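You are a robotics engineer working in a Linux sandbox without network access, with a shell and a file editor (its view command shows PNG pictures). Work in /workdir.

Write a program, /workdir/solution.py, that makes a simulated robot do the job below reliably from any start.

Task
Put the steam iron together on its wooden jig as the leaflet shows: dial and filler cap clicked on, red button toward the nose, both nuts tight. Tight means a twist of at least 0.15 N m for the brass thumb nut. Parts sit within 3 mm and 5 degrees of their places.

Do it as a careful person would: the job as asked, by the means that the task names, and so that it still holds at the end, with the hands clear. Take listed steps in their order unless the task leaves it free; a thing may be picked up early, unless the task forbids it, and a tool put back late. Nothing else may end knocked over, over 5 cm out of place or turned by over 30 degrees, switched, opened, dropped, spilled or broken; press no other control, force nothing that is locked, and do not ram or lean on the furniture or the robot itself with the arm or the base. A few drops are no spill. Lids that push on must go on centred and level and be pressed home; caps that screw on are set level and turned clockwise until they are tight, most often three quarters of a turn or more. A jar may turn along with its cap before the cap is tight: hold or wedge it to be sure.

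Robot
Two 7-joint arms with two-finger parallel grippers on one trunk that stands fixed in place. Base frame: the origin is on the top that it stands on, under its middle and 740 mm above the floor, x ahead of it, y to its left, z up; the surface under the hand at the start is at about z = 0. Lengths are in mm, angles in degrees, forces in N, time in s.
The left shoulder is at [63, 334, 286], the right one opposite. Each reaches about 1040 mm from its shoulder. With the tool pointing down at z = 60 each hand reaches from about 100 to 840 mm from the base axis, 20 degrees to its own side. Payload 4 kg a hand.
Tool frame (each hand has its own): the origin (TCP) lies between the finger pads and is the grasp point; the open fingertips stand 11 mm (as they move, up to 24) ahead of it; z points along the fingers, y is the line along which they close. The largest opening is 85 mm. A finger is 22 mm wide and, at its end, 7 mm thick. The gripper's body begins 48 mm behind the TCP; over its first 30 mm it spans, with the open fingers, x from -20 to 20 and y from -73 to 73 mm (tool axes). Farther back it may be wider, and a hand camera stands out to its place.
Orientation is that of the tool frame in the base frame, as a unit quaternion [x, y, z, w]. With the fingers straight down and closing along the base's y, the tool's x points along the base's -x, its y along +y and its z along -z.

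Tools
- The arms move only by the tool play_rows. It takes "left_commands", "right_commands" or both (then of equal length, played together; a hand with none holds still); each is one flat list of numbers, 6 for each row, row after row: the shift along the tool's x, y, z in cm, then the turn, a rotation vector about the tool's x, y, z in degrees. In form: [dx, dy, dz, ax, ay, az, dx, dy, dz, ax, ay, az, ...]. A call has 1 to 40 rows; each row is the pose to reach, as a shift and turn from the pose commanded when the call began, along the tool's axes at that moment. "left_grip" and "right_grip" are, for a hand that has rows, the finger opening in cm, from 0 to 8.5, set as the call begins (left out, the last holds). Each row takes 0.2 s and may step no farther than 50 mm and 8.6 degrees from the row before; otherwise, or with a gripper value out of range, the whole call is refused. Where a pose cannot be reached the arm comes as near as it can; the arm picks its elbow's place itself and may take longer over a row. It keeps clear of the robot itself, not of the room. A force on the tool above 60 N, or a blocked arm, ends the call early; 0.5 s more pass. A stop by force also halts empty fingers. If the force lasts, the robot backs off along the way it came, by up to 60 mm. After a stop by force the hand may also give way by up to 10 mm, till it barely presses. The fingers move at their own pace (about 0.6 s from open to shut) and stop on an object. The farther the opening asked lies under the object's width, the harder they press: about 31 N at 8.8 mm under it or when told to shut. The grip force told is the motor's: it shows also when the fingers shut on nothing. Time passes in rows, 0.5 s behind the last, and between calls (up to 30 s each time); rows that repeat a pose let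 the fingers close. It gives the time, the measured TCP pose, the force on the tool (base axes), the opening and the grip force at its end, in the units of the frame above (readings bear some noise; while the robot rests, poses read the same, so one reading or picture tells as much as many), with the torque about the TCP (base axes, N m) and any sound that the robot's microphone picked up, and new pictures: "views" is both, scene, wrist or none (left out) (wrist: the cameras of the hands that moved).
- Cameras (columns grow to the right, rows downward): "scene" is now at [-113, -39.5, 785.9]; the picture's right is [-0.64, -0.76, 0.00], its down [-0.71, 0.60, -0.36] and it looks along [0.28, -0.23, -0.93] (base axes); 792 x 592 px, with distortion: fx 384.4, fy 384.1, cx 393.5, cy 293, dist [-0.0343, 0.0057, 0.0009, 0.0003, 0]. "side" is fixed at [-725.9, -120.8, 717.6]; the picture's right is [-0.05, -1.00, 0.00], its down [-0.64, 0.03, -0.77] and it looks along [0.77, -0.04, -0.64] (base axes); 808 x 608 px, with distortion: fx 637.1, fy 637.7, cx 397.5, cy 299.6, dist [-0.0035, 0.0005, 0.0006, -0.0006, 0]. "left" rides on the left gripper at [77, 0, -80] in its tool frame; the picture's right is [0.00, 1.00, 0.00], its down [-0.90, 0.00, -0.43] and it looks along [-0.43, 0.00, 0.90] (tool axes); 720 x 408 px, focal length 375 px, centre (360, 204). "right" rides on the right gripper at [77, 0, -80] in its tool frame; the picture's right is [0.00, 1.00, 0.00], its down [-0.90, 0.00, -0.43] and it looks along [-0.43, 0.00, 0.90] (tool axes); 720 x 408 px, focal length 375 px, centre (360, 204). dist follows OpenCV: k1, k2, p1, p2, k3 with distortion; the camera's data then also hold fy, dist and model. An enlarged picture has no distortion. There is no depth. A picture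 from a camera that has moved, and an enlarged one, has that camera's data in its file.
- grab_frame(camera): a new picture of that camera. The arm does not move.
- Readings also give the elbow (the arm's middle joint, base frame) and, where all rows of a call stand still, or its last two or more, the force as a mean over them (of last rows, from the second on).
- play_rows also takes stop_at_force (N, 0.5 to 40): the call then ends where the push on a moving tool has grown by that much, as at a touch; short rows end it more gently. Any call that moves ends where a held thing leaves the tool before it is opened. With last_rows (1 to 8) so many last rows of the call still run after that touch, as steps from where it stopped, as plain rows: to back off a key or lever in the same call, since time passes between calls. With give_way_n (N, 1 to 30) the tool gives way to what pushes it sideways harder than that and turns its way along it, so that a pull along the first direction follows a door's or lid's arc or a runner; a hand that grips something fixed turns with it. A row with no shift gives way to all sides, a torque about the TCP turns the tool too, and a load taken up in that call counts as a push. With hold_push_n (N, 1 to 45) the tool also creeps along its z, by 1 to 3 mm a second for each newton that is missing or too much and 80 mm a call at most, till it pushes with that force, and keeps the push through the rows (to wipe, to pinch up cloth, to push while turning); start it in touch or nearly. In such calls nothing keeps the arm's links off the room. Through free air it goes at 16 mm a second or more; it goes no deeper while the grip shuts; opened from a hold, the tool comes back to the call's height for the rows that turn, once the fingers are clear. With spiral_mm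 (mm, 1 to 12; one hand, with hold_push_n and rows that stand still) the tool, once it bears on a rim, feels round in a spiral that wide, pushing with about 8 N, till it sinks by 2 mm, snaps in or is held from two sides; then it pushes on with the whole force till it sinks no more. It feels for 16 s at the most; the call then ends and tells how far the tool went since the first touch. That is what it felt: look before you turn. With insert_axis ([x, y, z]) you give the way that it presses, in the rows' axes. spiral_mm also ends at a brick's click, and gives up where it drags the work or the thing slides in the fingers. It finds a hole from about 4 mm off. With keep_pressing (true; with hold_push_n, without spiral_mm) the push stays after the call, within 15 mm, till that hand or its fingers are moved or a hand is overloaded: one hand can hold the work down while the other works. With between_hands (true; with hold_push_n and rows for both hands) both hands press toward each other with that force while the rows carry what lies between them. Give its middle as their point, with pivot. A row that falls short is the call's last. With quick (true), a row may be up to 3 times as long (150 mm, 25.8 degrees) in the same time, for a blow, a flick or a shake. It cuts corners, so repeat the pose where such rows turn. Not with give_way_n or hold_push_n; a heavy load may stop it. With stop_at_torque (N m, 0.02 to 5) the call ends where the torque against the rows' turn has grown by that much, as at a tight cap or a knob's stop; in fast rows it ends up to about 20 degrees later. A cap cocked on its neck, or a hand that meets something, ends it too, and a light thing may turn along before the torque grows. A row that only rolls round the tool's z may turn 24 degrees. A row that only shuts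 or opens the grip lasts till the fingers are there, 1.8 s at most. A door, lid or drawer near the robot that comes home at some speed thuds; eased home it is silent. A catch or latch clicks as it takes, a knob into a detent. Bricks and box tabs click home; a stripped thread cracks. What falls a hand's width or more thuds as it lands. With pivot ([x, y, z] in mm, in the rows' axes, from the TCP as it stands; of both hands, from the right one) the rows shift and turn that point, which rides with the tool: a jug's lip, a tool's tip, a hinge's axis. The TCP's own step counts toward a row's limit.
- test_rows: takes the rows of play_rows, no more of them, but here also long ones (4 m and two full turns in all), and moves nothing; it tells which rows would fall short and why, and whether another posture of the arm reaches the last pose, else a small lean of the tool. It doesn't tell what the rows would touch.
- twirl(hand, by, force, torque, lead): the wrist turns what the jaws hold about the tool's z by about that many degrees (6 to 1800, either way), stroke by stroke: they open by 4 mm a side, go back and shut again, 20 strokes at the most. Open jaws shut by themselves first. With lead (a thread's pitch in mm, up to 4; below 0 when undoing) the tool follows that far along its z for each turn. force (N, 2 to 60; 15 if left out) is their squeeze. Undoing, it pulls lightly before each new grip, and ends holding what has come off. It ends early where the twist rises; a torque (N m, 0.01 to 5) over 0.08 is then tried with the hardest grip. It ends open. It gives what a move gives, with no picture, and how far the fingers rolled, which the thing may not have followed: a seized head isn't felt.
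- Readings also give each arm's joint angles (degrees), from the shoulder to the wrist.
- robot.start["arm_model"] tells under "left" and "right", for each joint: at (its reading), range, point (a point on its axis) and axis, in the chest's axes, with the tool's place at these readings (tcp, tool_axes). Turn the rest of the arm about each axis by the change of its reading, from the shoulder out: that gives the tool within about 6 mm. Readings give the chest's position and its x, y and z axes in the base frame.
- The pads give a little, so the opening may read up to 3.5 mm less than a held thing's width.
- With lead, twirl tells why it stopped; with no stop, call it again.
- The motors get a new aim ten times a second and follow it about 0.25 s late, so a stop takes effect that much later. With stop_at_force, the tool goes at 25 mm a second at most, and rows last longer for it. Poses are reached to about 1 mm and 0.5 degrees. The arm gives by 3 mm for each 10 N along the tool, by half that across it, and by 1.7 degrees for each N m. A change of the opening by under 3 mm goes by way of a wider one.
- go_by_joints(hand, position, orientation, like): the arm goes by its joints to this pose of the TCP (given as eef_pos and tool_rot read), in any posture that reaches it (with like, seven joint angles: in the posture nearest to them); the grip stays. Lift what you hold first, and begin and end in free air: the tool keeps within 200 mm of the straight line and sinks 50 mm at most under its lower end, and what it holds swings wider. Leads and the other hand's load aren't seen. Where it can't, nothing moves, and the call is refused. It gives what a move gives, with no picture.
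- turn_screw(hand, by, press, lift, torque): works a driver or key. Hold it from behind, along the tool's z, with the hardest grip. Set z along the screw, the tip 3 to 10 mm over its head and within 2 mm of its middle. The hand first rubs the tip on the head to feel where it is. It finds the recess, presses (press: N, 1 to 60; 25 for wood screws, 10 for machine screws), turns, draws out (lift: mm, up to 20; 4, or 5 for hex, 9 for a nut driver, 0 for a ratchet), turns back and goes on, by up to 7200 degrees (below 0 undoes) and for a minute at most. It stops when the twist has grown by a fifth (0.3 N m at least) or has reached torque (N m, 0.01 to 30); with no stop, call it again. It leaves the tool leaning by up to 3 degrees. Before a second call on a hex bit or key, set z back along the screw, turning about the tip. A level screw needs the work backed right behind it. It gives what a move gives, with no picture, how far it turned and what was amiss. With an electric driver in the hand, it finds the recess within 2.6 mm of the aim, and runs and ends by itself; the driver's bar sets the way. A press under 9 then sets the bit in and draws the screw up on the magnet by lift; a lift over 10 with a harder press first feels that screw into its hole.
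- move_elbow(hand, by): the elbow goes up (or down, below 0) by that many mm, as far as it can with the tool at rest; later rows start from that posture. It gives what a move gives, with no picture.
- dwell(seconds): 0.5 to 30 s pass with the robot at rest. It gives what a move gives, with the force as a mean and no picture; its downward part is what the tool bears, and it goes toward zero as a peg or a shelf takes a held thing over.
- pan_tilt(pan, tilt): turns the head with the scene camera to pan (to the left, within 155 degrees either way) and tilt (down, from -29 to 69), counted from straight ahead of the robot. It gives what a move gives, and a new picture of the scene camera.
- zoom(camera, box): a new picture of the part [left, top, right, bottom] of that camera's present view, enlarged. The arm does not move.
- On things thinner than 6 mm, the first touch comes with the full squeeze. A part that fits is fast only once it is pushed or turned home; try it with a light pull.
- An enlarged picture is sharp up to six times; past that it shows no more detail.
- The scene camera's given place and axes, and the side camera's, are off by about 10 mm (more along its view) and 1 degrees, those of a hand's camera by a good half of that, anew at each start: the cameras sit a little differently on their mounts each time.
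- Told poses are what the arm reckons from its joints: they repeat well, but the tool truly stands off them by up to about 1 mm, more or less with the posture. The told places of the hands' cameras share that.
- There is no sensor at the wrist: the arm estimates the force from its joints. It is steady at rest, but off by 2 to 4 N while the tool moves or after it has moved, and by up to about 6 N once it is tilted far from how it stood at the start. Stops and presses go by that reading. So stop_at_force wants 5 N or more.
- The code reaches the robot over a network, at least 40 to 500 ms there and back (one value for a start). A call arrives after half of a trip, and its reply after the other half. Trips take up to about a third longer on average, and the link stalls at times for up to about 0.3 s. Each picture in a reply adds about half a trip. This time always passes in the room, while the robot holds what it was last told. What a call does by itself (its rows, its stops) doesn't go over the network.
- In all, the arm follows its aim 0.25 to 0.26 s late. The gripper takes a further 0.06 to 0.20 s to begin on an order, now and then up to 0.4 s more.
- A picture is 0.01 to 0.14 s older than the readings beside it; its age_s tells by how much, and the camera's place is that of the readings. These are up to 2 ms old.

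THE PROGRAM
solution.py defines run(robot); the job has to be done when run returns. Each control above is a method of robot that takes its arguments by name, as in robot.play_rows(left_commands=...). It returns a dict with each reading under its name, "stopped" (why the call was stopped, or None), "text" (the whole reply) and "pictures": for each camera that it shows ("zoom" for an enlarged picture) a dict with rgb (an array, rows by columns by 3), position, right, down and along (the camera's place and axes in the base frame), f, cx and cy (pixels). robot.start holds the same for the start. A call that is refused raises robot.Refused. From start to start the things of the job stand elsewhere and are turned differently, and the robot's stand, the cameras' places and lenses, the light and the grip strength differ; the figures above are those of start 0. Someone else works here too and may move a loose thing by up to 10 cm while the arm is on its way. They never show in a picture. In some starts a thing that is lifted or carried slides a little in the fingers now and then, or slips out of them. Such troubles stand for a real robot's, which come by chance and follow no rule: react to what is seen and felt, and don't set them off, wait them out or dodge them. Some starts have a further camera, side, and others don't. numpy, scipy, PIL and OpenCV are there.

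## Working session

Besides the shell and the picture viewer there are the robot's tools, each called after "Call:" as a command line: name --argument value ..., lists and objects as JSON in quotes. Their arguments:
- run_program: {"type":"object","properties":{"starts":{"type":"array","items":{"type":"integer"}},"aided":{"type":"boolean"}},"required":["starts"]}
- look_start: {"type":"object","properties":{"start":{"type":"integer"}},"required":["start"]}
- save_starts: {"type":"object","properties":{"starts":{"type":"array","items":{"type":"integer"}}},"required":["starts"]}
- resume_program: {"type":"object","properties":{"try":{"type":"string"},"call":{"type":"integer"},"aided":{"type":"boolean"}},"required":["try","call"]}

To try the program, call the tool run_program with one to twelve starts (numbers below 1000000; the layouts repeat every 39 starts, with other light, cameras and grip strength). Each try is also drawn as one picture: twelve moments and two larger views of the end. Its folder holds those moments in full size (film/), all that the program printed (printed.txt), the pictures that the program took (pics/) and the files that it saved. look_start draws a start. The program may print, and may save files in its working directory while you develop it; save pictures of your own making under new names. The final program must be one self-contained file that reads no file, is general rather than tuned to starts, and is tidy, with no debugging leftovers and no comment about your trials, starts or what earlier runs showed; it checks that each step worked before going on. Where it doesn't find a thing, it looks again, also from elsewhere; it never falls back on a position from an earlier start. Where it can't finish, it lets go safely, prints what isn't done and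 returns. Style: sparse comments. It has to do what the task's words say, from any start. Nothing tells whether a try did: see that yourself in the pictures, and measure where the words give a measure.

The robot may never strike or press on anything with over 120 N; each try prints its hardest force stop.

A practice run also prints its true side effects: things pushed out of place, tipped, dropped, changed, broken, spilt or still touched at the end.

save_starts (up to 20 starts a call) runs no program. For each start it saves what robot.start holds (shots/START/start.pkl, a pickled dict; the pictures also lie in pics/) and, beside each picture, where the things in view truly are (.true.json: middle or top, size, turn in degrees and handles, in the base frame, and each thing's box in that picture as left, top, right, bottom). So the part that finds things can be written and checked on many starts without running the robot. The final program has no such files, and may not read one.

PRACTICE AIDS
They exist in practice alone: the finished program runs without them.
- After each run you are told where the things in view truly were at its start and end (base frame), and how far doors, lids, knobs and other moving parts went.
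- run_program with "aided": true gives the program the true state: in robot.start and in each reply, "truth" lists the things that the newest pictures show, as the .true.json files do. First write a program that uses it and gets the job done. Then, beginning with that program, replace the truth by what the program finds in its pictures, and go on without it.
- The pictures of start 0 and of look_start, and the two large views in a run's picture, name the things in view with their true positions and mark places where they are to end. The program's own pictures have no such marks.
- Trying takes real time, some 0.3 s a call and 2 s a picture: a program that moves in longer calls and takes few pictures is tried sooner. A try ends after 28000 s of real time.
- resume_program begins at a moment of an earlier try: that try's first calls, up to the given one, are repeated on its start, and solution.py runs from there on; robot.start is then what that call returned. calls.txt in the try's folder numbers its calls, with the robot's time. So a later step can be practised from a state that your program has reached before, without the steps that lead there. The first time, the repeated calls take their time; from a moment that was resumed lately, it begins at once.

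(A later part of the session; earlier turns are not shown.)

Call:
run_program --starts '[58,70,72,69,54,39,42,45,46,50,74,52]' --aided true

```text
start 58: the program ran to its end; ended at 1141 s after 449 calls; force stops 0; side effects: none; picture: runs/023_start58/film.png
truly, at the start (base frame, mm): sole plate middle [181.0, 24.0, 67.0], turned -71.0 degrees; cream heat shield middle [82.0, -556.0, 9.0], turned 118.0 degrees; green water tank middle [439.0, 63.0, 19.0], turned 103.0 degrees; grey handle middle [322.0, -640.0, 33.0], turned -2.0 degrees; black heat dial middle [145.0, -293.0, 8.0], turned -45.0 degrees; yellow filler cap middle [431.0, -432.0, 8.0], turned 163.0 degrees; brass thumb nut middle [427.0, -163.0, 7.0], turned -130.0 degrees; brass thumb nut middle [154.0, -190.0, 7.0], turned -8.0 degrees; leaflet middle [602.0, -286.0, 133.0], turned -88.0 degrees
truly, at the end (base frame, mm): sole plate middle [260.0, -312.0, 79.0], turned -90.0 degrees; cream heat shield middle [260.0, -312.0, 27.0], turned -90.0 degrees; green water tank middle [261.0, -312.0, 54.0], turned -90.0 degrees; grey handle middle [260.0, -283.0, 97.0], turned -90.0 degrees; black heat dial middle [261.0, -285.0, 72.0], turned -30.0 degrees; yellow filler cap middle [260.0, -385.0, 72.0], turned -138.0 degrees; brass thumb nut middle [261.0, -222.0, 136.0], turned 160.0 degrees; brass thumb nut middle [260.0, -347.0, 136.0], turned 13.0 degrees
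The iron is put together. 848s

start 70: the program ran to its end; ended at 579 s after 298 calls; force stops 0; side effects: none; picture: runs/023_start70/film.png
truly, at the start (base frame, mm): sole plate middle [280.0, -187.0, 67.0], turned 164.0 degrees; cream heat shield middle [942.0, -182.0, 9.0], turned 55.0 degrees; green water tank middle [315.0, 263.0, 19.0], turned 58.0 degrees; grey handle middle [743.0, 53.0, 33.0], turned -65.0 degrees; black heat dial middle [544.0, 108.0, 8.0], turned 162.0 degrees; yellow filler cap middle [658.0, -196.0, 8.0], turned -155.0 degrees; brass thumb nut middle [420.0, 32.0, 7.0], turned 113.0 degrees; brass thumb nut middle [451.0, 114.0, 7.0], turned -4.0 degrees; leaflet middle [662.0, 288.0, 133.0], turned -6.0 degrees
truly, at the end (base frame, mm): sole plate middle [611.0, -40.0, 79.0], turned 0.0 degrees; cream heat shield middle [611.0, -40.0, 27.0], turned 0.0 degrees; green water tank middle [611.0, -39.0, 55.0], turned 0.0 degrees; grey handle middle [743.0, 53.0, 33.0], turned -65.0 degrees; black heat dial middle [584.0, -39.0, 72.0], turned 134.0 degrees; yellow filler cap middle [684.0, -39.0, 74.0], turned -113.0 degrees; brass thumb nut middle [420.0, 32.0, 7.0], turned 113.0 degrees; brass thumb nut middle [451.0, 114.0, 7.0], turned -4.0 degrees
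Setback: the fingers did not shut on the dial as they should. Setback: no hand gets at the cap. Setback: no hand gets at the cap. Setback: no hand gets at the cap. Setback: no hand gets at the cap. Setback: no hand gets at the cap. Not done: cap, handle, nut 1, nut 2. 426s

start 72: the program ran to its end; ended at 776 s after 376 calls; force stops 0; side effects: none; picture: runs/023_start72/film.png
truly, at the start (base frame, mm): sole plate middle [278.0, -171.0, 67.0], turned 14.0 degrees; cream heat shield middle [892.0, -187.0, 9.0], turned 167.0 degrees; green water tank middle [464.0, 131.0, 19.0], turned -8.0 degrees; grey handle middle [914.0, 24.0, 33.0], turned 93.0 degrees; black heat dial middle [283.0, 190.0, 8.0], turned 111.0 degrees; yellow filler cap middle [737.0, 165.0, 8.0], turned -136.0 degrees; brass thumb nut middle [676.0, 101.0, 7.0], turned 103.0 degrees; brass thumb nut middle [622.0, 91.0, 7.0], turned 0.0 degrees; leaflet middle [611.0, 315.0, 133.0], turned 0.0 degrees
truly, at the end (base frame, mm): sole plate middle [609.0, -40.0, 79.0], turned 0.0 degrees; cream heat shield middle [610.0, -41.0, 27.0], turned -1.0 degrees; green water tank middle [609.0, -40.0, 55.0], turned 0.0 degrees; grey handle middle [914.0, 24.0, 33.0], turned 93.0 degrees; black heat dial middle [283.0, 192.0, 8.0], turned 112.0 degrees; yellow filler cap middle [737.0, 165.0, 8.0], turned -136.0 degrees; brass thumb nut middle [676.0, 101.0, 7.0], turned 103.0 degrees; brass thumb nut middle [622.0, 91.0, 7.0], turned 0.0 degrees
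s now the mea Setback: the left arm was stopped: stopped (left hand): the arm was blocked (forearm on something outside); th Setback: the left arm was stopped: stopped (left hand): the arm was blocked (forearm on something outside); th Setback: the left arm was stopped: stopped (left hand): the arm was blocked (forearm on something outside); th Setback: the left arm was stopped: stopped (left hand): the arm was blocked (forearm on something outside); th Not done: dial, cap, handle, nut 1, nut 2. 555s

start 69: the program ran to its end; ended at 2024 s after 1001 calls; force stops 0; side effects: none; picture: runs/023_start69/film.png
truly, at the start (base frame, mm): sole plate middle [247.0, -211.0, 67.0], turned -123.0 degrees; cream heat shield middle [933.0, -101.0, 9.0], turned 111.0 degrees; green water tank middle [350.0, 103.0, 19.0], turned 2.0 degrees; grey handle middle [944.0, 141.0, 33.0], turned -28.0 degrees; black heat dial middle [441.0, -193.0, 8.0], turned 78.0 degrees; yellow filler cap middle [417.0, -62.0, 8.0], turned 165.0 degrees; brass thumb nut middle [746.0, 104.0, 7.0], turned -16.0 degrees; brass thumb nut middle [690.0, 155.0, 7.0], turned 143.0 degrees; leaflet middle [532.0, 308.0, 133.0], turned 5.0 degrees
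truly, at the end (base frame, mm): sole plate middle [611.0, -40.0, 79.0], turned 0.0 degrees; cream heat shield middle [611.0, -40.0, 27.0], turned 0.0 degrees; green water tank middle [611.0, -41.0, 55.0], turned -1.0 degrees; grey handle middle [583.0, -41.0, 97.0], turned 0.0 degrees; black heat dial middle [584.0, -40.0, 72.0], turned 72.0 degrees; yellow filler cap middle [684.0, -42.0, 72.0], turned 164.0 degrees; brass thumb nut middle [348.0, -95.0, 7.0], turned -24.0 degrees; brass thumb nut middle [521.0, -39.0, 141.0], turned 114.0 degrees; leaflet middle [532.0, 308.0, 133.0], turned 5.0 degrees
Setback: the shield does not sit right. Setback: the nut 1 does not sit right. Setback: the nut does not go onto its seat. Setback: the nut does not go onto its seat. Setback: the nut does not go onto its seat.     if DBG['n']>DBG.get('max',1000): raise RuntimeError('too many calls') RuntimeError: too many calls 1629s

start 54: the program ran to its end; ended at 1221 s after 475 calls; force stops 0; side effects: none; picture: runs/023_start54/film.png
truly, at the start (base frame, mm): sole plate middle [297.0, -162.0, 67.0], turned -169.0 degrees; cream heat shield middle [854.0, -194.0, 9.0], turned 59.0 degrees; green water tank middle [202.0, 149.0, 19.0], turned 178.0 degrees; grey handle middle [896.0, 66.0, 33.0], turned -135.0 degrees; black heat dial middle [334.0, 20.0, 8.0], turned -2.0 degrees; yellow filler cap middle [754.0, 140.0, 8.0], turned 154.0 degrees; brass thumb nut middle [552.0, 115.0, 7.0], turned -168.0 degrees; brass thumb nut middle [636.0, 99.0, 7.0], turned 45.0 degrees; leaflet middle [567.0, 315.0, 133.0], turned 3.0 degrees
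truly, at the end (base frame, mm): sole plate middle [611.0, -40.0, 79.0], turned -1.0 degrees; cream heat shield middle [611.0, -40.0, 27.0], turned 0.0 degrees; green water tank middle [610.0, -40.0, 54.0], turned -1.0 degrees; grey handle middle [582.0, -39.0, 97.0], turned -1.0 degrees; black heat dial middle [583.0, -40.0, 72.0], turned -18.0 degrees; yellow filler cap middle [683.0, -41.0, 72.0], turned -146.0 degrees; brass thumb nut middle [646.0, -40.0, 136.0], turned 57.0 degrees; brass thumb nut middle [521.0, -39.0, 136.0], turned -5.0 degrees
The iron is put together. 909s

start 39: the program ran to its end; ended at 344 s after 167 calls; force stops 0; side effects: none; picture: runs/023_start39/film.png
truly, at the start (base frame, mm): sole plate middle [201.0, 117.0, 67.0], turned -127.0 degrees; cream heat shield middle [-256.0, -225.0, 9.0], turned -117.0 degrees; green water tank middle [364.0, -66.0, 19.0], turned -140.0 degrees; grey handle middle [-79.0, -405.0, 33.0], turned 76.0 degrees; black heat dial middle [220.0, -70.0, 8.0], turned 144.0 degrees; yellow filler cap middle [195.0, -203.0, 8.0], turned -171.0 degrees; brass thumb nut middle [139.0, -318.0, 7.0], turned 46.0 degrees; brass thumb nut middle [136.0, -251.0, 7.0], turned 11.0 degrees; leaflet middle [202.0, -446.0, 133.0], turned -135.0 degrees
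truly, at the end (base frame, mm): sole plate middle [0.0, -155.0, 79.0], turned -135.0 degrees; cream heat shield middle [-256.0, -225.0, 9.0], turned -117.0 degrees; green water tank middle [364.0, -66.0, 19.0], turned -140.0 degrees; grey handle middle [-79.0, -405.0, 33.0], turned 76.0 degrees; black heat dial middle [220.0, -70.0, 8.0], turned 144.0 degrees; yellow filler cap middle [195.0, -203.0, 8.0], turned -171.0 degrees; brass thumb nut middle [139.0, -318.0, 7.0], turned 46.0 degrees; brass thumb nut middle [136.0, -251.0, 7.0], turned 11.0 degrees; leaflet middle [202.0, -446.0, 133.0], turned -135.0 degrees
Setback: the plate could not be approached. Setback: there is no way for the left arm. Setback: there is no way for the left arm. Setback: there is no way for the left arm. Setback: there is no way for the left arm. Setback: there is no way for the left arm. Not done: shield, tank, dial, cap, handle, nut 1, nut 2. 261s

start 42: the program ran to its end; ended at 586 s after 313 calls; force stops 0; side effects: none; picture: runs/023_start42/film.png
truly, at the start (base frame, mm): sole plate middle [121.0, 630.0, 67.0], turned 34.0 degrees; cream heat shield middle [232.0, -58.0, 9.0], turned -176.0 degrees; green water tank middle [402.0, 534.0, 19.0], turned -99.0 degrees; grey handle middle [435.0, -16.0, 33.0], turned -68.0 degrees; black heat dial middle [525.0, 499.0, 8.0], turned 149.0 degrees; yellow filler cap middle [320.0, 453.0, 8.0], turned 172.0 degrees; brass thumb nut middle [310.0, 547.0, 7.0], turned 35.0 degrees; brass thumb nut middle [178.0, 255.0, 7.0], turned -98.0 degrees; leaflet middle [608.0, 173.0, 133.0], turned -87.0 degrees
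truly, at the end (base frame, mm): sole plate middle [310.0, 238.0, 79.0], turned -90.0 degrees; cream heat shield middle [311.0, 239.0, 27.0], turned -90.0 degrees; green water tank middle [311.0, 239.0, 55.0], turned -90.0 degrees; grey handle middle [435.0, -16.0, 33.0], turned -68.0 degrees; black heat dial middle [525.0, 499.0, 8.0], turned 149.0 degrees; yellow filler cap middle [320.0, 453.0, 8.0], turned 172.0 degrees; brass thumb nut middle [310.0, 547.0, 7.0], turned 35.0 degrees; brass thumb nut middle [178.0, 255.0, 7.0], turned -98.0 degrees
Setback: the shield does not sit right. Setback: the tank does not sit right. Setback: the tank is out of reach. Setback: the tank is out of reach. Setback: the tank is out of reach. Setback: the tank is out of reach. Not done: tank, dial, cap, handle, nut 1, nut 2. 437s

start 45: the program ran to its end; ended at 1095 s after 430 calls; force stops 0; side effects: none; picture: runs/023_start45/film.png
truly, at the start (base frame, mm): sole plate middle [282.0, 107.0, 67.0], turned -89.0 degrees; cream heat shield middle [368.0, -579.0, 9.0], turned -168.0 degrees; green water tank middle [572.0, 62.0, 19.0], turned -24.0 degrees; grey handle middle [379.0, -430.0, 33.0], turned -167.0 degrees; black heat dial middle [169.0, -256.0, 8.0], turned 31.0 degrees; yellow filler cap middle [187.0, -382.0, 8.0], turned -145.0 degrees; brass thumb nut middle [480.0, -197.0, 7.0], turned -24.0 degrees; brass thumb nut middle [137.0, -164.0, 7.0], turned -169.0 degrees; leaflet middle [659.0, -247.0, 133.0], turned -89.0 degrees
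truly, at the end (base frame, mm): sole plate middle [310.0, -210.0, 79.0], turned -91.0 degrees; cream heat shield middle [310.0, -209.0, 27.0], turned -91.0 degrees; green water tank middle [309.0, -209.0, 54.0], turned -91.0 degrees; grey handle middle [309.0, -181.0, 97.0], turned -91.0 degrees; black heat dial middle [310.0, -182.0, 72.0], turned 15.0 degrees; yellow filler cap middle [308.0, -282.0, 72.0], turned -26.0 degrees; brass thumb nut middle [311.0, -120.0, 136.0], turned -67.0 degrees; brass thumb nut middle [309.0, -245.0, 136.0], turned 87.0 degrees
The iron is put together. 840s

start 46: the program ran to its end; ended at 410 s after 251 calls; force stops 0; side effects: none; picture: runs/023_start46/film.png
truly, at the start (base frame, mm): sole plate middle [170.0, 59.0, 67.0], turned -77.0 degrees; cream heat shield middle [184.0, -596.0, 9.0], turned -84.0 degrees; green water tank middle [322.0, 47.0, 19.0], turned -92.0 degrees; grey handle middle [389.0, -552.0, 33.0], turned 35.0 degrees; black heat dial middle [401.0, -115.0, 8.0], turned -107.0 degrees; yellow filler cap middle [470.0, 49.0, 8.0], turned 69.0 degrees; brass thumb nut middle [402.0, -38.0, 7.0], turned -151.0 degrees; brass thumb nut middle [420.0, -204.0, 7.0], turned -161.0 degrees; leaflet middle [599.0, -256.0, 133.0], turned -89.0 degrees
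truly, at the end (base frame, mm): sole plate middle [260.0, -259.0, 79.0], turned -90.0 degrees; cream heat shield middle [260.0, -259.0, 27.0], turned -90.0 degrees; green water tank middle [259.0, -257.0, 55.0], turned -90.0 degrees; grey handle middle [389.0, -552.0, 33.0], turned 35.0 degrees; black heat dial middle [259.0, -230.0, 72.0], turned -136.0 degrees; yellow filler cap middle [260.0, -331.0, 74.0], turned 55.0 degrees; brass thumb nut middle [402.0, -38.0, 7.0], turned -151.0 degrees; brass thumb nut middle [420.0, -204.0, 7.0], turned -161.0 degrees
Setback: no hand gets at the cap. Setback: no hand gets at the cap. Setback: no hand gets at the cap. Setback: no hand gets at the cap. Setback: no hand gets at the cap. Not done: cap, handle, nut 1, nut 2. 323s

start 50: the program ran to its end; ended at 1238 s after 428 calls; force stops 0; side effects: none; picture: runs/023_start50/film.png
truly, at the start (base frame, mm): sole plate middle [204.0, -107.0, 67.0], turned 159.0 degrees; cream heat shield middle [919.0, -221.0, 9.0], turned 11.0 degrees; green water tank middle [420.0, 124.0, 19.0], turned 159.0 degrees; grey handle middle [880.0, 120.0, 33.0], turned -55.0 degrees; black heat dial middle [748.0, 94.0, 8.0], turned -114.0 degrees; yellow filler cap middle [674.0, 71.0, 8.0], turned 42.0 degrees; brass thumb nut middle [533.0, -172.0, 7.0], turned -79.0 degrees; brass thumb nut middle [576.0, 150.0, 7.0], turned -24.0 degrees; leaflet middle [584.0, 321.0, 133.0], turned 0.0 degrees
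truly, at the end (base frame, mm): sole plate middle [611.0, -40.0, 79.0], turned -1.0 degrees; cream heat shield middle [611.0, -40.0, 27.0], turned 0.0 degrees; green water tank middle [611.0, -40.0, 54.0], turned 0.0 degrees; grey handle middle [583.0, -40.0, 97.0], turned 0.0 degrees; black heat dial middle [584.0, -40.0, 72.0], turned -112.0 degrees; yellow filler cap middle [684.0, -40.0, 72.0], turned -18.0 degrees; brass thumb nut middle [521.0, -39.0, 136.0], turned -92.0 degrees; brass thumb nut middle [646.0, -40.0, 136.0], turned -116.0 degrees
The iron is put together. 942s

start 74: the program ran to its end; ended at 1151 s after 447 calls; force stops 0; side effects: none; picture: runs/023_start74/film.png
truly, at the start (base frame, mm): sole plate middle [287.0, -207.0, 67.0], turned -14.0 degrees; cream heat shield middle [818.0, -123.0, 9.0], turned -16.0 degrees; green water tank middle [182.0, 13.0, 19.0], turned -163.0 degrees; grey handle middle [792.0, 84.0, 33.0], turned -59.0 degrees; black heat dial middle [683.0, 143.0, 8.0], turned -49.0 degrees; yellow filler cap middle [684.0, 68.0, 8.0], turned 107.0 degrees; brass thumb nut middle [268.0, 125.0, 7.0], turned 73.0 degrees; brass thumb nut middle [542.0, -220.0, 7.0], turned 83.0 degrees; leaflet middle [455.0, 306.0, 133.0], turned -3.0 degrees
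truly, at the end (base frame, mm): sole plate middle [511.0, -40.0, 79.0], turned 1.0 degrees; cream heat shield middle [512.0, -41.0, 27.0], turned 1.0 degrees; green water tank middle [511.0, -41.0, 54.0], turned 0.0 degrees; grey handle middle [482.0, -41.0, 97.0], turned 0.0 degrees; black heat dial middle [484.0, -41.0, 72.0], turned -39.0 degrees; yellow filler cap middle [584.0, -41.0, 72.0], turned 122.0 degrees; brass thumb nut middle [546.0, -40.0, 136.0], turned -76.0 degrees; brass thumb nut middle [421.0, -41.0, 136.0], turned 36.0 degrees; leaflet middle [455.0, 306.0, 133.0], turned -3.0 degrees
Setback: the left arm was stopped: stopped in row 8 (left hand): the held thing left the tool; the commanded p Setback: the right arm was stopped: stopped in row 2 (right hand): the held thing left the tool; the commanded The iron is put together. 847s

start 52: the program ran to its end; ended at 1105 s after 466 calls; force stops 0; side effects: none; picture: runs/023_start52/film.png
truly, at the start (base frame, mm): sole plate middle [182.0, 118.0, 67.0], turned -82.0 degrees; cream heat shield middle [195.0, -551.0, 9.0], turned 139.0 degrees; green water tank middle [349.0, 86.0, 19.0], turned -117.0 degrees; grey handle middle [374.0, -610.0, 33.0], turned -98.0 degrees; black heat dial middle [534.0, 35.0, 8.0], turned -7.0 degrees; yellow filler cap middle [333.0, -60.0, 8.0], turned -75.0 degrees; brass thumb nut middle [445.0, -175.0, 7.0], turned -85.0 degrees; brass thumb nut middle [473.0, -508.0, 7.0], turned 174.0 degrees; leaflet middle [660.0, -257.0, 133.0], turned -89.0 degrees
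truly, at the end (base frame, mm): sole plate middle [310.0, -260.0, 79.0], turned -90.0 degrees; cream heat shield middle [310.0, -261.0, 27.0], turned -90.0 degrees; green water tank middle [310.0, -260.0, 54.0], turned -90.0 degrees; grey handle middle [310.0, -232.0, 97.0], turned -90.0 degrees; black heat dial middle [310.0, -233.0, 72.0], turned -23.0 degrees; yellow filler cap middle [310.0, -333.0, 72.0], turned 137.0 degrees; brass thumb nut middle [310.0, -170.0, 136.0], turned -130.0 degrees; brass thumb nut middle [310.0, -295.0, 136.0], turned 100.0 degrees
Setback: the left arm was stopped: stopped in row 8 (left hand): the held thing left the tool; the commanded p Setback: the cap cannot be put on as it is held. The iron is put together. 891s
```

```bash
cd /workdir; for s in 70 46; do echo "== $s"; awk '/KEEP step cap/{c++} c==1' runs/023_start$s/log.txt | grep -v note | tail -22 | cut -c1-200; done
```

```text
== 70
      TRUE [683.0, -38.0] -113.0 1 [81.0, 98.0] est [685.11 -38.27  81.52] 45.1 0.9
[276]   inspect 0.74 761 [ 0.02 -0.36 -0.04  0.19 -0.07 -0.07] sh[ 0.36 -0.25 -0.13] ta[-0.06 -0.67  0.1 ] di[0. 0. 0.]
[276]   studs 1.0 28 [-0.13 -0.   -0.66] [0.39 0.4  0.09]
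[276]   line up 1.28 0.71
[280]   held cap 1.0 67 [ 0.01 -0.02  0.04] [ 0.03  0.02 -0.  ] tries 0
      TRUE [684.0, -40.0] -114.0 2 [81.0, 98.0] est [686.4  -39.58  81.83] 44.7 0.8
[280]   inspect 0.76 730 [ 0.01  0.34  0.07  0.09 -0.06 -0.02] sh[ 0.08 -0.08 -0.02] ta[-0.05 -0.23  0.06] di[0. 0. 0.]
[280]   studs 1.0 28 [-0.14 -0.   -0.64] [0.39 0.4  0.1 ]
[280]   line up 1.04 0.54
[283]   held cap 1.0 67 [-0.03  0.03 -0.03] [ 0.22  0.13 -0.  ] tries 0
      TRUE [684.0, -39.0] -113.0 2 [81.0, 98.0] est [685.41 -39.2   82.29] 45.2 0.8
[283]   inspect 0.73 756 [-0.03 -0.22  0.31  0.07 -0.03 -0.04] sh[-0.   -0.02  0.01] ta[-0.01 -0.04  0.03] di[0. 0. 0.]
[283]   studs 1.0 28 [-0.13 -0.   -0.67] [0.39 0.4  0.09]
[283]   line up 0.45 0.38
[286]   held cap 0.97 67 [ 0.14 -0.25  0.21] [-0.82 -0.47  0.  ] tries 0
      TRUE [684.0, -39.0] -113.0 1 [68.0, 85.0] est [686.37 -38.77  68.18] 45.2 1.2
[286]   stage 2 0.0 [0.59 0.5  2.15] [-0.24 -0.51 45.  ] [-0.4  0.3  1.4]
[291]   inspect 0.86 1110 [ 0.07  0.02 -0.82  0.05  0.06  0.09] sh[0.2  0.2  0.02] ta[-0.    0.52 -0.15] di[ 0.62 -0.61  0.  ] ca[-0.26  0.82 -1.2   0.45 -0.17 -0.07]
[291]   studs 0.95 197 [-0.83  0.1  -0.82] [0.23 0.18 0.07]
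[291] verify cap 0.91 [-0.27  0.49 -1.22] 0.48 0.07
      TRUE [684.0, -39.0] -113.0 0 [66.0, 82.0] est [685.55 -38.42  64.82] 0.2 1.2
Setback: no hand gets at the cap.
== 46
[226]   held cap 1.0 68 [ 0.11 -0.39  0.57] [0.44 0.07 0.  ] tries 0
      TRUE [471.0, 49.0] 70.0 0 [131.0, 147.0] est [473.    48.03 131.14] 0.0 0.4
[229] KEEP insert
[229]   line up 98.54 0.16
[233]   held cap 0.97 69 [ 0.02  0.03 -0.01] [0.55 0.09 0.  ] tries 0
      TRUE [259.0, -330.0] 55.0 1 [80.0, 97.0] est [ 260.94 -330.07   80.82] -14.9 0.7
[233]   inspect 0.71 707 [ 0.25  0.46  0.25 -0.07  0.01 -0.03] sh[ 0.69 -0.28 -0.01] ta[-0.24 -0.11  0.04] di[ 0.02  0.01 -0.  ]
[233]   studs 1.0 89 [-0.01 -0.    0.17] [0.39 0.4  0.04]
[233]   line up 0.9 0.62
[236]   held cap 0.97 69 [ 0.01 -0.03  0.03] [0.04 0.01 0.  ] tries 0
      TRUE [259.0, -330.0] 55.0 2 [81.0, 98.0] est [ 260.84 -330.86   81.88] -15.0 0.7
[236]   inspect 0.72 684 [ 0.12  0.11  0.32 -0.08  0.03 -0.07] sh[ 0.15 -0.03 -0.  ] ta[ 0.09 -0.08  0.06] di[ 0. -0.  0.]
[236]   studs 0.99 91 [-0.02 -0.    0.18] [0.39 0.4  0.04]
[236]   line up 0.38 0.27
[239]   held cap 0.94 70 [ 0.01 -0.13  0.13] [-0.21 -0.03 -0.  ] tries 0
      TRUE [260.0, -330.0] 55.0 2 [66.0, 83.0] est [ 261.27 -330.18   66.64] -14.9 0.9
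[239]   stage 2 0.0 [-0.52  0.27  1.46] [-0.29 -0.38 74.99] [-0.5  0.6 -1.1]
[244]   inspect 0.79 1152 [-0.29 -0.37 -0.47 -0.01  0.12 -0.  ] sh[-0.01  0.24  0.04] ta[-0.01  0.15  0.07] di[ 0.32 -0.13  0.  ] ca[-0.92  0.42 -1.98 -0.12 -0.09 -0.08]
[244]   studs 0.95 255 [0.66 0.66 0.2 ] [0.29 0.12 0.06]
[244] verify cap 1.0 [-0.91  0.18 -1.99] 0.16 -0.15
      TRUE [260.0, -331.0] 55.0 0 [66.0, 82.0] est [ 261.46 -329.79   63.21] -90.0 0.5
Setback: no hand gets at the cap.
```

```bash
cd /workdir && echo == 72; awk '/KEEP step dial/{c++} c>=1' runs/023_start72/log.txt | cut -c1-330 | head -40; echo == 39; tail -n +8 runs/023_start39/log.txt | cut -c1-200 | grep -v -E "held|stage|TRUE|line up" | head -70
```

```text
== 72
[303] KEEP step dial
[303] plan dial seat right 0.8 [  67.   41.   -0.   75.    0.   64. -127.] None
[308] note right ca(745,167|0.52) di(285,190|1.00) ha(929,25,94|0.54) le(607,314,-0|0.56) nu(621,91|0.73) nu(679,102|0.64) 
[308] plan dial seat right 0.5 [  66.   42.   -0.   73.    0.   65. -127.] None
[311]   close look [-0.06  0.35] 0.97
      TRUE [283.0, 190.0] 111.0 0 [0.0, 16.0] est [284.7  189.92   0.  ] -0.0 0.0
[317]   held dial 0.95 242 [-1.52  0.61  0.52] [0.04 0.03 0.  ] tries 0
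      TRUE [282.0, 190.0] 112.0 0 [0.0, 16.0] est [283.68 190.24   0.34] 0.0 0.1
[321]   held dial 0.96 242 [-0.   -0.02  0.14] [0.37 0.23 0.  ] tries 0
      TRUE [283.0, 191.0] 112.0 0 [130.0, 146.0] est [284.25 190.65 130.41] 0.0 0.5
[328]   posture off left [-11.12   0.08 -10.96  -0.02   0.05  -0.2    0.15]
[329]   posture off left [-22.54   0.37 -21.72  -0.55   0.     0.11   0.7 ]
[332]   posture off left [-10.6   4.7  -9.    9.5  -5.5 -10.2   0.9]
[332]  > go_by_joints {'hand': 'left'} t 678.3 [-135.7  169.5  373.5] F [1.7 0.5 1.8] w 72.3 0.0 | stopped: the arm was blocked; the commanded pose is now the measured one | hardest press of base, trunk or arm so far: 59 N / stops so far: 1 / stopped: the arm was blocked; the commanded pose is now the measured one
Setback: the left arm was stopped: stopped (left hand): the arm was blocked; the commanded pose is now the measured one.
[333] lay down [353.93  74.81] 0
[334]   posture off left [-11.3   4.7  -9.1   6.2  -4.   -6.5   0.9]
[334]  > go_by_joints {'hand': 'left'} t 683.4 [-128.   163.5  391.4] F [1.8 0.1 2.7] w 72.3 0.0 | stopped: the arm was blocked (forearm on something outside); the commanded pose is now the measured one | hardest press of base, trunk or arm so far: 62 N / stops so far: 2 / stopped: the arm was blocked (forearm on something outsi
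[336]  > play_rows {'stop_at_force': 7} t 694.5 [282.9 191.4  26.4] F [ 0.1 -1.4  3. ] w 39.3 39.3 | row 9: FORCE;  |  / the left forearm leant on something, up to 9 N / hardest press of base, trunk or arm so far: 62 N / stops so far: 2 / row 9: FORCE; 
[337]  > play_rows {'stop_at_force': 7} t 695.9 [283.1 191.7  26.4] F [-0.3 -1.   2.7] w 39.3 39.4 | row 3: FORCE;  |  / the left forearm leant on something, up to 6 N / hardest press of base, trunk or arm so far: 62 N / stops so far: 2 / row 3: FORCE; 
[339] KEEP step dial
[349]   posture off left [10.04 -0.28  9.61  0.35  0.67 -0.13 -0.6 ]
[357] note scene ca(745,167|0.56) di(276,191|0.71) ha(929,24,94|0.59) le(606,318,0|0.61) nu(623,91|0.75) nu(677,101|0.71) 
[360] note scene ca(736,165|0.59) di(277,189|0.72) ha(929,24,94|0.58) le(606,314,0|0.62) nu(618,91|0.76) nu(677,101|0.69) 
[360] plan dial seat right 1.0 [ 67.  41.  -0.  74.   0.  64. -87.] None
[367]   posture off left [-19.8   4.5  -5.4  20.9  -1.8 -19.    0.4]
[367]  > go_by_joints {'hand': 'left'} t 759.0 [-65.6 139.7 313.5] F [ 0.8 -1.1  3.2] w 72.3 0.2 | stopped: the arm was blocked (forearm on something outside); the commanded pose is now the measured one | hardest press of base, trunk or arm so far: 62 N / stops so far: 3 / stopped: the arm was blocked (forearm on something outsi
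Setback: the left arm was stopped: stopped (left hand): the arm was blocked (forearm on something outside); the commanded pose is now the measured one.
[368] KEEP step dial
[368] plan dial seat right 1.0 [ 67.  41.  -0.  74.   0.  64. -87.] None
[370]   posture off left [ -8.2   5.1 -22.1   6.5  -1.7  -5.    1.1]
[370]  > go_by_joints {'hand': 'left'} t 764.9 [-152.2  218.8  386.8] F [ 0.9 -0.9  3.6] w 72.3 0.1 | stopped: the arm was blocked (forearm on something outside); the commanded pose is now the measured one | hardest press of base, trunk or arm so far: 85 N / stops so far: 4 / stopped: the arm was blocked (forearm on something ou
Setback: the left arm was stopped: stopped (left hand): the arm was blocked (forearm on something outside); the commanded pose is now the measured one.
[371] KEEP step dial
[371] plan dial seat right 1.0 [ 67.  41.  -0.  74.   0.  64. -87.] None
[372]   posture off left [ -9.2   5.2 -21.1   5.4  -1.9  -4.3   0.2]
[372]  > go_by_joints {'hand': 'left'} t 768.8 [-150.5  210.7  392.1] F [3.  0.  3.3] w 72.3 0.1 | stopped: the arm was blocked (forearm on something outside); the commanded pose is now the measured one | hardest press of base, trunk or arm so far: 85 N / stops so far: 5 / stopped: the arm was blocked (forearm on something outsi
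Setback: the left arm was stopped: stopped (left hand): the arm was blocked (forearm on something outside); the commanded pose is now the measured one.
[373] KEEP step dial
[373] plan dial seat right 1.0 [ 67.  41.  -0.  74.   0.  64. -87.] None
== 39
[60] head [ 5.9  19.81 -1.26] [ 1.06 -0.13  0.37] 0.82
[64] note scene ca(196,-200|0.69) di(221,-67|0.77) ha(-79,-402,76|0.74) le(204,-443,-134|0.49) nu(135,-248|0.65) nu(138,-315|0.53) sh(-257,-223,-117|0.77) ta(344,-76,-143|0.55) MISSING plate
[68] note scene ca(194,-204|0.71) di(221,-67|0.74) ha(-81,-406,76|0.77) le(204,-443,-134|0.49) nu(134,-251|0.67) nu(137,-319|0.53) pl(200,116,-127|0.74) sh(-257,-223,-117|0.74) ta(343,-81,-143|0.57) 
[69] KEEP step plate
[69] plan plate seat left 3.6 [ 54.   1.  -0. 128.   0.  51.  73.] None
[72]   posture off left [-7.94  0.46 -8.34 -0.25  0.49 -0.02 -0.63]
[74] note left ca(194,-204|0.69) di(221,-67|0.72) ha(-81,-406,76|0.74) le(204,-443,-134|0.49) nu(134,-251|0.65) nu(137,-319|0.53) pl(201,118,-127|0.77) sh(-257,-223,-117|0.72) ta(343,-81,-143|0.56) 
[74] plan plate seat left 4.3 [-17.  10. -77. 127.  13.  52.  58.] None
[78] note left ca(194,-204|0.67) di(221,-67|0.69) ha(-81,-406,76|0.72) le(204,-443,-134|0.49) nu(134,-251|0.64) nu(137,-319|0.52) pl(201,118,-127|0.75) sh(-257,-223,-117|0.70) ta(343,-81,-143|0.56) 
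[78] plan plate seat left 3.5 [ 53.   1.  -0. 128.   0.  51.  73.] None
[80]   posture off left [-12.33   0.35 -12.33  -0.43   0.19  -0.01   0.16]
[82] note left ca(194,-204|0.65) di(221,-67|0.67) ha(-81,-406,76|0.69) le(204,-443,-134|0.49) nu(134,-251|0.62) nu(137,-319|0.52) pl(200,118,-127|0.74) sh(-257,-223,-117|0.68) ta(343,-81,-143|0.55) 
[82] plan plate seat left 4.2 [-17.  10. -77. 127.  13.  52.  58.] None
[86] note left ca(194,-204|0.64) di(221,-67|0.66) ha(-81,-406,76|0.67) le(204,-443,-134|0.49) nu(134,-251|0.61) nu(137,-319|0.52) pl(201,117,-127|0.74) sh(-257,-223,-117|0.66) ta(343,-81,-143|0.55) 
[86] plan plate seat left 3.5 [ 53.   1.  -0. 128.   0.  51.  73.] None
[88]   posture off left [-11.67   0.35 -12.03  -0.33   0.39  -0.01  -0.48]
[90] note left ca(194,-204|0.63) di(221,-67|0.64) ha(-81,-406,76|0.66) le(204,-443,-134|0.49) nu(134,-251|0.60) nu(137,-319|0.52) pl(200,118,-127|0.74) sh(-257,-223,-117|0.64) ta(343,-81,-143|0.54) 
[90] plan plate seat left 4.2 [-17.  10. -77. 127.  13.  52.  58.] None
[94] note left ca(194,-204|0.61) di(221,-67|0.63) ha(-81,-406,76|0.64) le(204,-443,-134|0.49) nu(134,-251|0.59) nu(137,-319|0.52) pl(201,118,-127|0.75) sh(-257,-223,-117|0.63) ta(343,-81,-143|0.54) 
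[94] plan plate seat left 3.5 [ 53.   1.  -0. 128.   0.  51.  73.] None
[96]   posture off left [-13.56   0.37 -14.03  -0.36   0.59  -0.11  -0.79]
[98] note left ca(194,-204|0.60) di(221,-67|0.61) ha(-81,-406,76|0.63) le(204,-443,-134|0.49) nu(134,-251|0.58) nu(137,-319|0.51) pl(200,118,-127|0.74) sh(-257,-223,-117|0.62) ta(343,-81,-143|0.53) 
[98] plan plate seat left 4.2 [-17.  10. -77. 127.  13.  52.  58.] None
[102] note left ca(194,-204|0.59) di(221,-67|0.60) ha(-81,-406,76|0.61) le(204,-443,-134|0.49) nu(134,-251|0.57) nu(137,-319|0.51) pl(201,117,-127|0.75) sh(-257,-223,-117|0.60) ta(343,-81,-143|0.53) 
[102] plan plate seat left 3.5 [ 53.   1.  -0. 128.   0.  51.  73.] None
[104]   posture off left [-16.71   0.54 -17.03  -0.42   0.69  -0.11  -0.75]
[106] note left ca(194,-204|0.58) di(221,-67|0.59) ha(-81,-406,76|0.60) le(204,-443,-134|0.49) nu(134,-251|0.56) nu(137,-319|0.51) pl(201,118,-127|0.74) sh(-257,-223,-117|0.59) ta(343,-81,-143|0.53) 
[106] plan plate seat left 4.2 [-17.  10. -77. 127.  13.  52.  58.] None
[110] note left ca(194,-204|0.57) di(221,-67|0.58) ha(-81,-406,76|0.59) le(204,-443,-134|0.49) nu(134,-251|0.56) nu(137,-319|0.51) pl(201,117,-127|0.75) sh(-257,-223,-117|0.58) ta(343,-81,-143|0.52) 
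[110] plan plate seat left 3.5 [ 53.   1.  -0. 128.   0.  51.  73.] None
[112]   posture off left [-11.78   0.32 -12.14  -0.21   0.59  -0.11  -0.77]
[114] note left ca(194,-204|0.57) di(221,-67|0.58) ha(-81,-406,76|0.58) le(204,-443,-134|0.49) nu(134,-251|0.55) nu(137,-319|0.51) pl(200,118,-127|0.75) sh(-257,-223,-117|0.58) ta(343,-81,-143|0.52) 
[114] plan plate seat left 4.2 [-17.  10. -77. 127.  13.  52.  58.] None
[118] note left ca(194,-204|0.56) di(221,-67|0.57) ha(-81,-406,76|0.58) le(204,-443,-134|0.49) nu(134,-251|0.55) nu(137,-319|0.51) pl(201,117,-127|0.75) sh(-257,-223,-117|0.57) ta(343,-81,-143|0.52) 
[118] plan plate seat left 3.5 [ 53.   1.  -0. 128.   0.  51.  73.] None
[120]   posture off left [-10.86   0.24 -11.03  -0.23   0.29  -0.11  -0.39]
[122] note left ca(194,-204|0.55) di(221,-67|0.56) ha(-81,-406,76|0.57) le(204,-443,-134|0.49) nu(134,-251|0.54) nu(137,-319|0.51) pl(200,118,-127|0.75) sh(-257,-223,-117|0.56) ta(343,-81,-143|0.52) 
[122] plan plate seat left 4.2 [-17.  10. -77. 127.  13.  52.  58.] None
[126] note left ca(194,-204|0.55) di(221,-67|0.55) ha(-81,-406,76|0.56) le(204,-443,-134|0.49) nu(134,-251|0.54) nu(137,-319|0.51) pl(200,118,-127|0.75) sh(-257,-223,-117|0.56) ta(343,-81,-143|0.52) 
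Setback: the plate could not be approached.
[127] KEEP step plate
[127] plan plate seat left 3.7 [ 53.   1.  -0. 128.   0.  51.  73.] None
[131] note left ca(194,-204|0.54) di(221,-67|0.55) ha(-81,-406,76|0.55) le(204,-443,-134|0.49) nu(134,-251|0.53) nu(137,-319|0.51) pl(200,118,-127|0.75) sh(-257,-223,-117|0.55) ta(343,-81,-143|0.51) 
[131] plan plate seat left 4.3 [-17.  10. -77. 127.  13.  52.  58.] None
[135] note left ca(194,-204|0.54) di(221,-67|0.54) ha(-81,-406,76|0.55) le(204,-443,-134|0.49) nu(134,-251|0.53) nu(137,-319|0.51) pl(201,118,-127|0.74) sh(-257,-223,-117|0.55) ta(343,-81,-143|0.51) 
[135] plan plate seat left 3.6 [-17.  10. -77. 127.  13.  52.  58.] None
[138]   close look [0.56 0.06] 0.87
[152]   inspect 1.0 5 [-0.    1.34 -0.09  0.    0.    0.12]
[153] KEEP insert
[157]  > play_rows {'stop_at_force': 7} t 310.6 [   7.8 -146.3   43.5] F [ 0.8 -1.4 -5.8] w 40.0 40.0 | row 9: FORCE;  |  / row 9: FORCE; 
[161]   inspect 0.84 898 [-0.28  1.17 -0.43 -0.01  0.2  -0.01] pl[ 0.51 -0.17  1.4   0.03 -0.09  0.29]
[161] verify plate 0.86 [ 0.51 -0.17  1.4 ] 0.1 0.29
[161] KEEP step shield
[161] plan shield seat left 4.7 [134.  58.  35.  45. -29.  90.   7.] None
Setback: there is no way for the left arm.
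[162] KEEP step shield
[162] plan shield seat left 4.7 [134.  58.  35.  45. -29.  90.   7.] None
Setback: there is no way for the left arm.
[163] KEEP step shield
[163] plan shield seat left 4.7 [134.  58.  35.  45. -29.  90.   7.] None
Setback: there is no way for the left arm.
[164] KEEP step shield
[164] plan shield seat left 4.7 [134.  58.  35.  45. -29.  90.   7.] None
Setback: there is no way for the left arm.
[165] KEEP step shield
[165] plan shield seat left 4.7 [134.  58.  35.  45. -29.  90.   7.] None
Setback: there is no way for the left arm.
Not done: shield, tank, dial, cap, handle, nut 1, nut 2.
```

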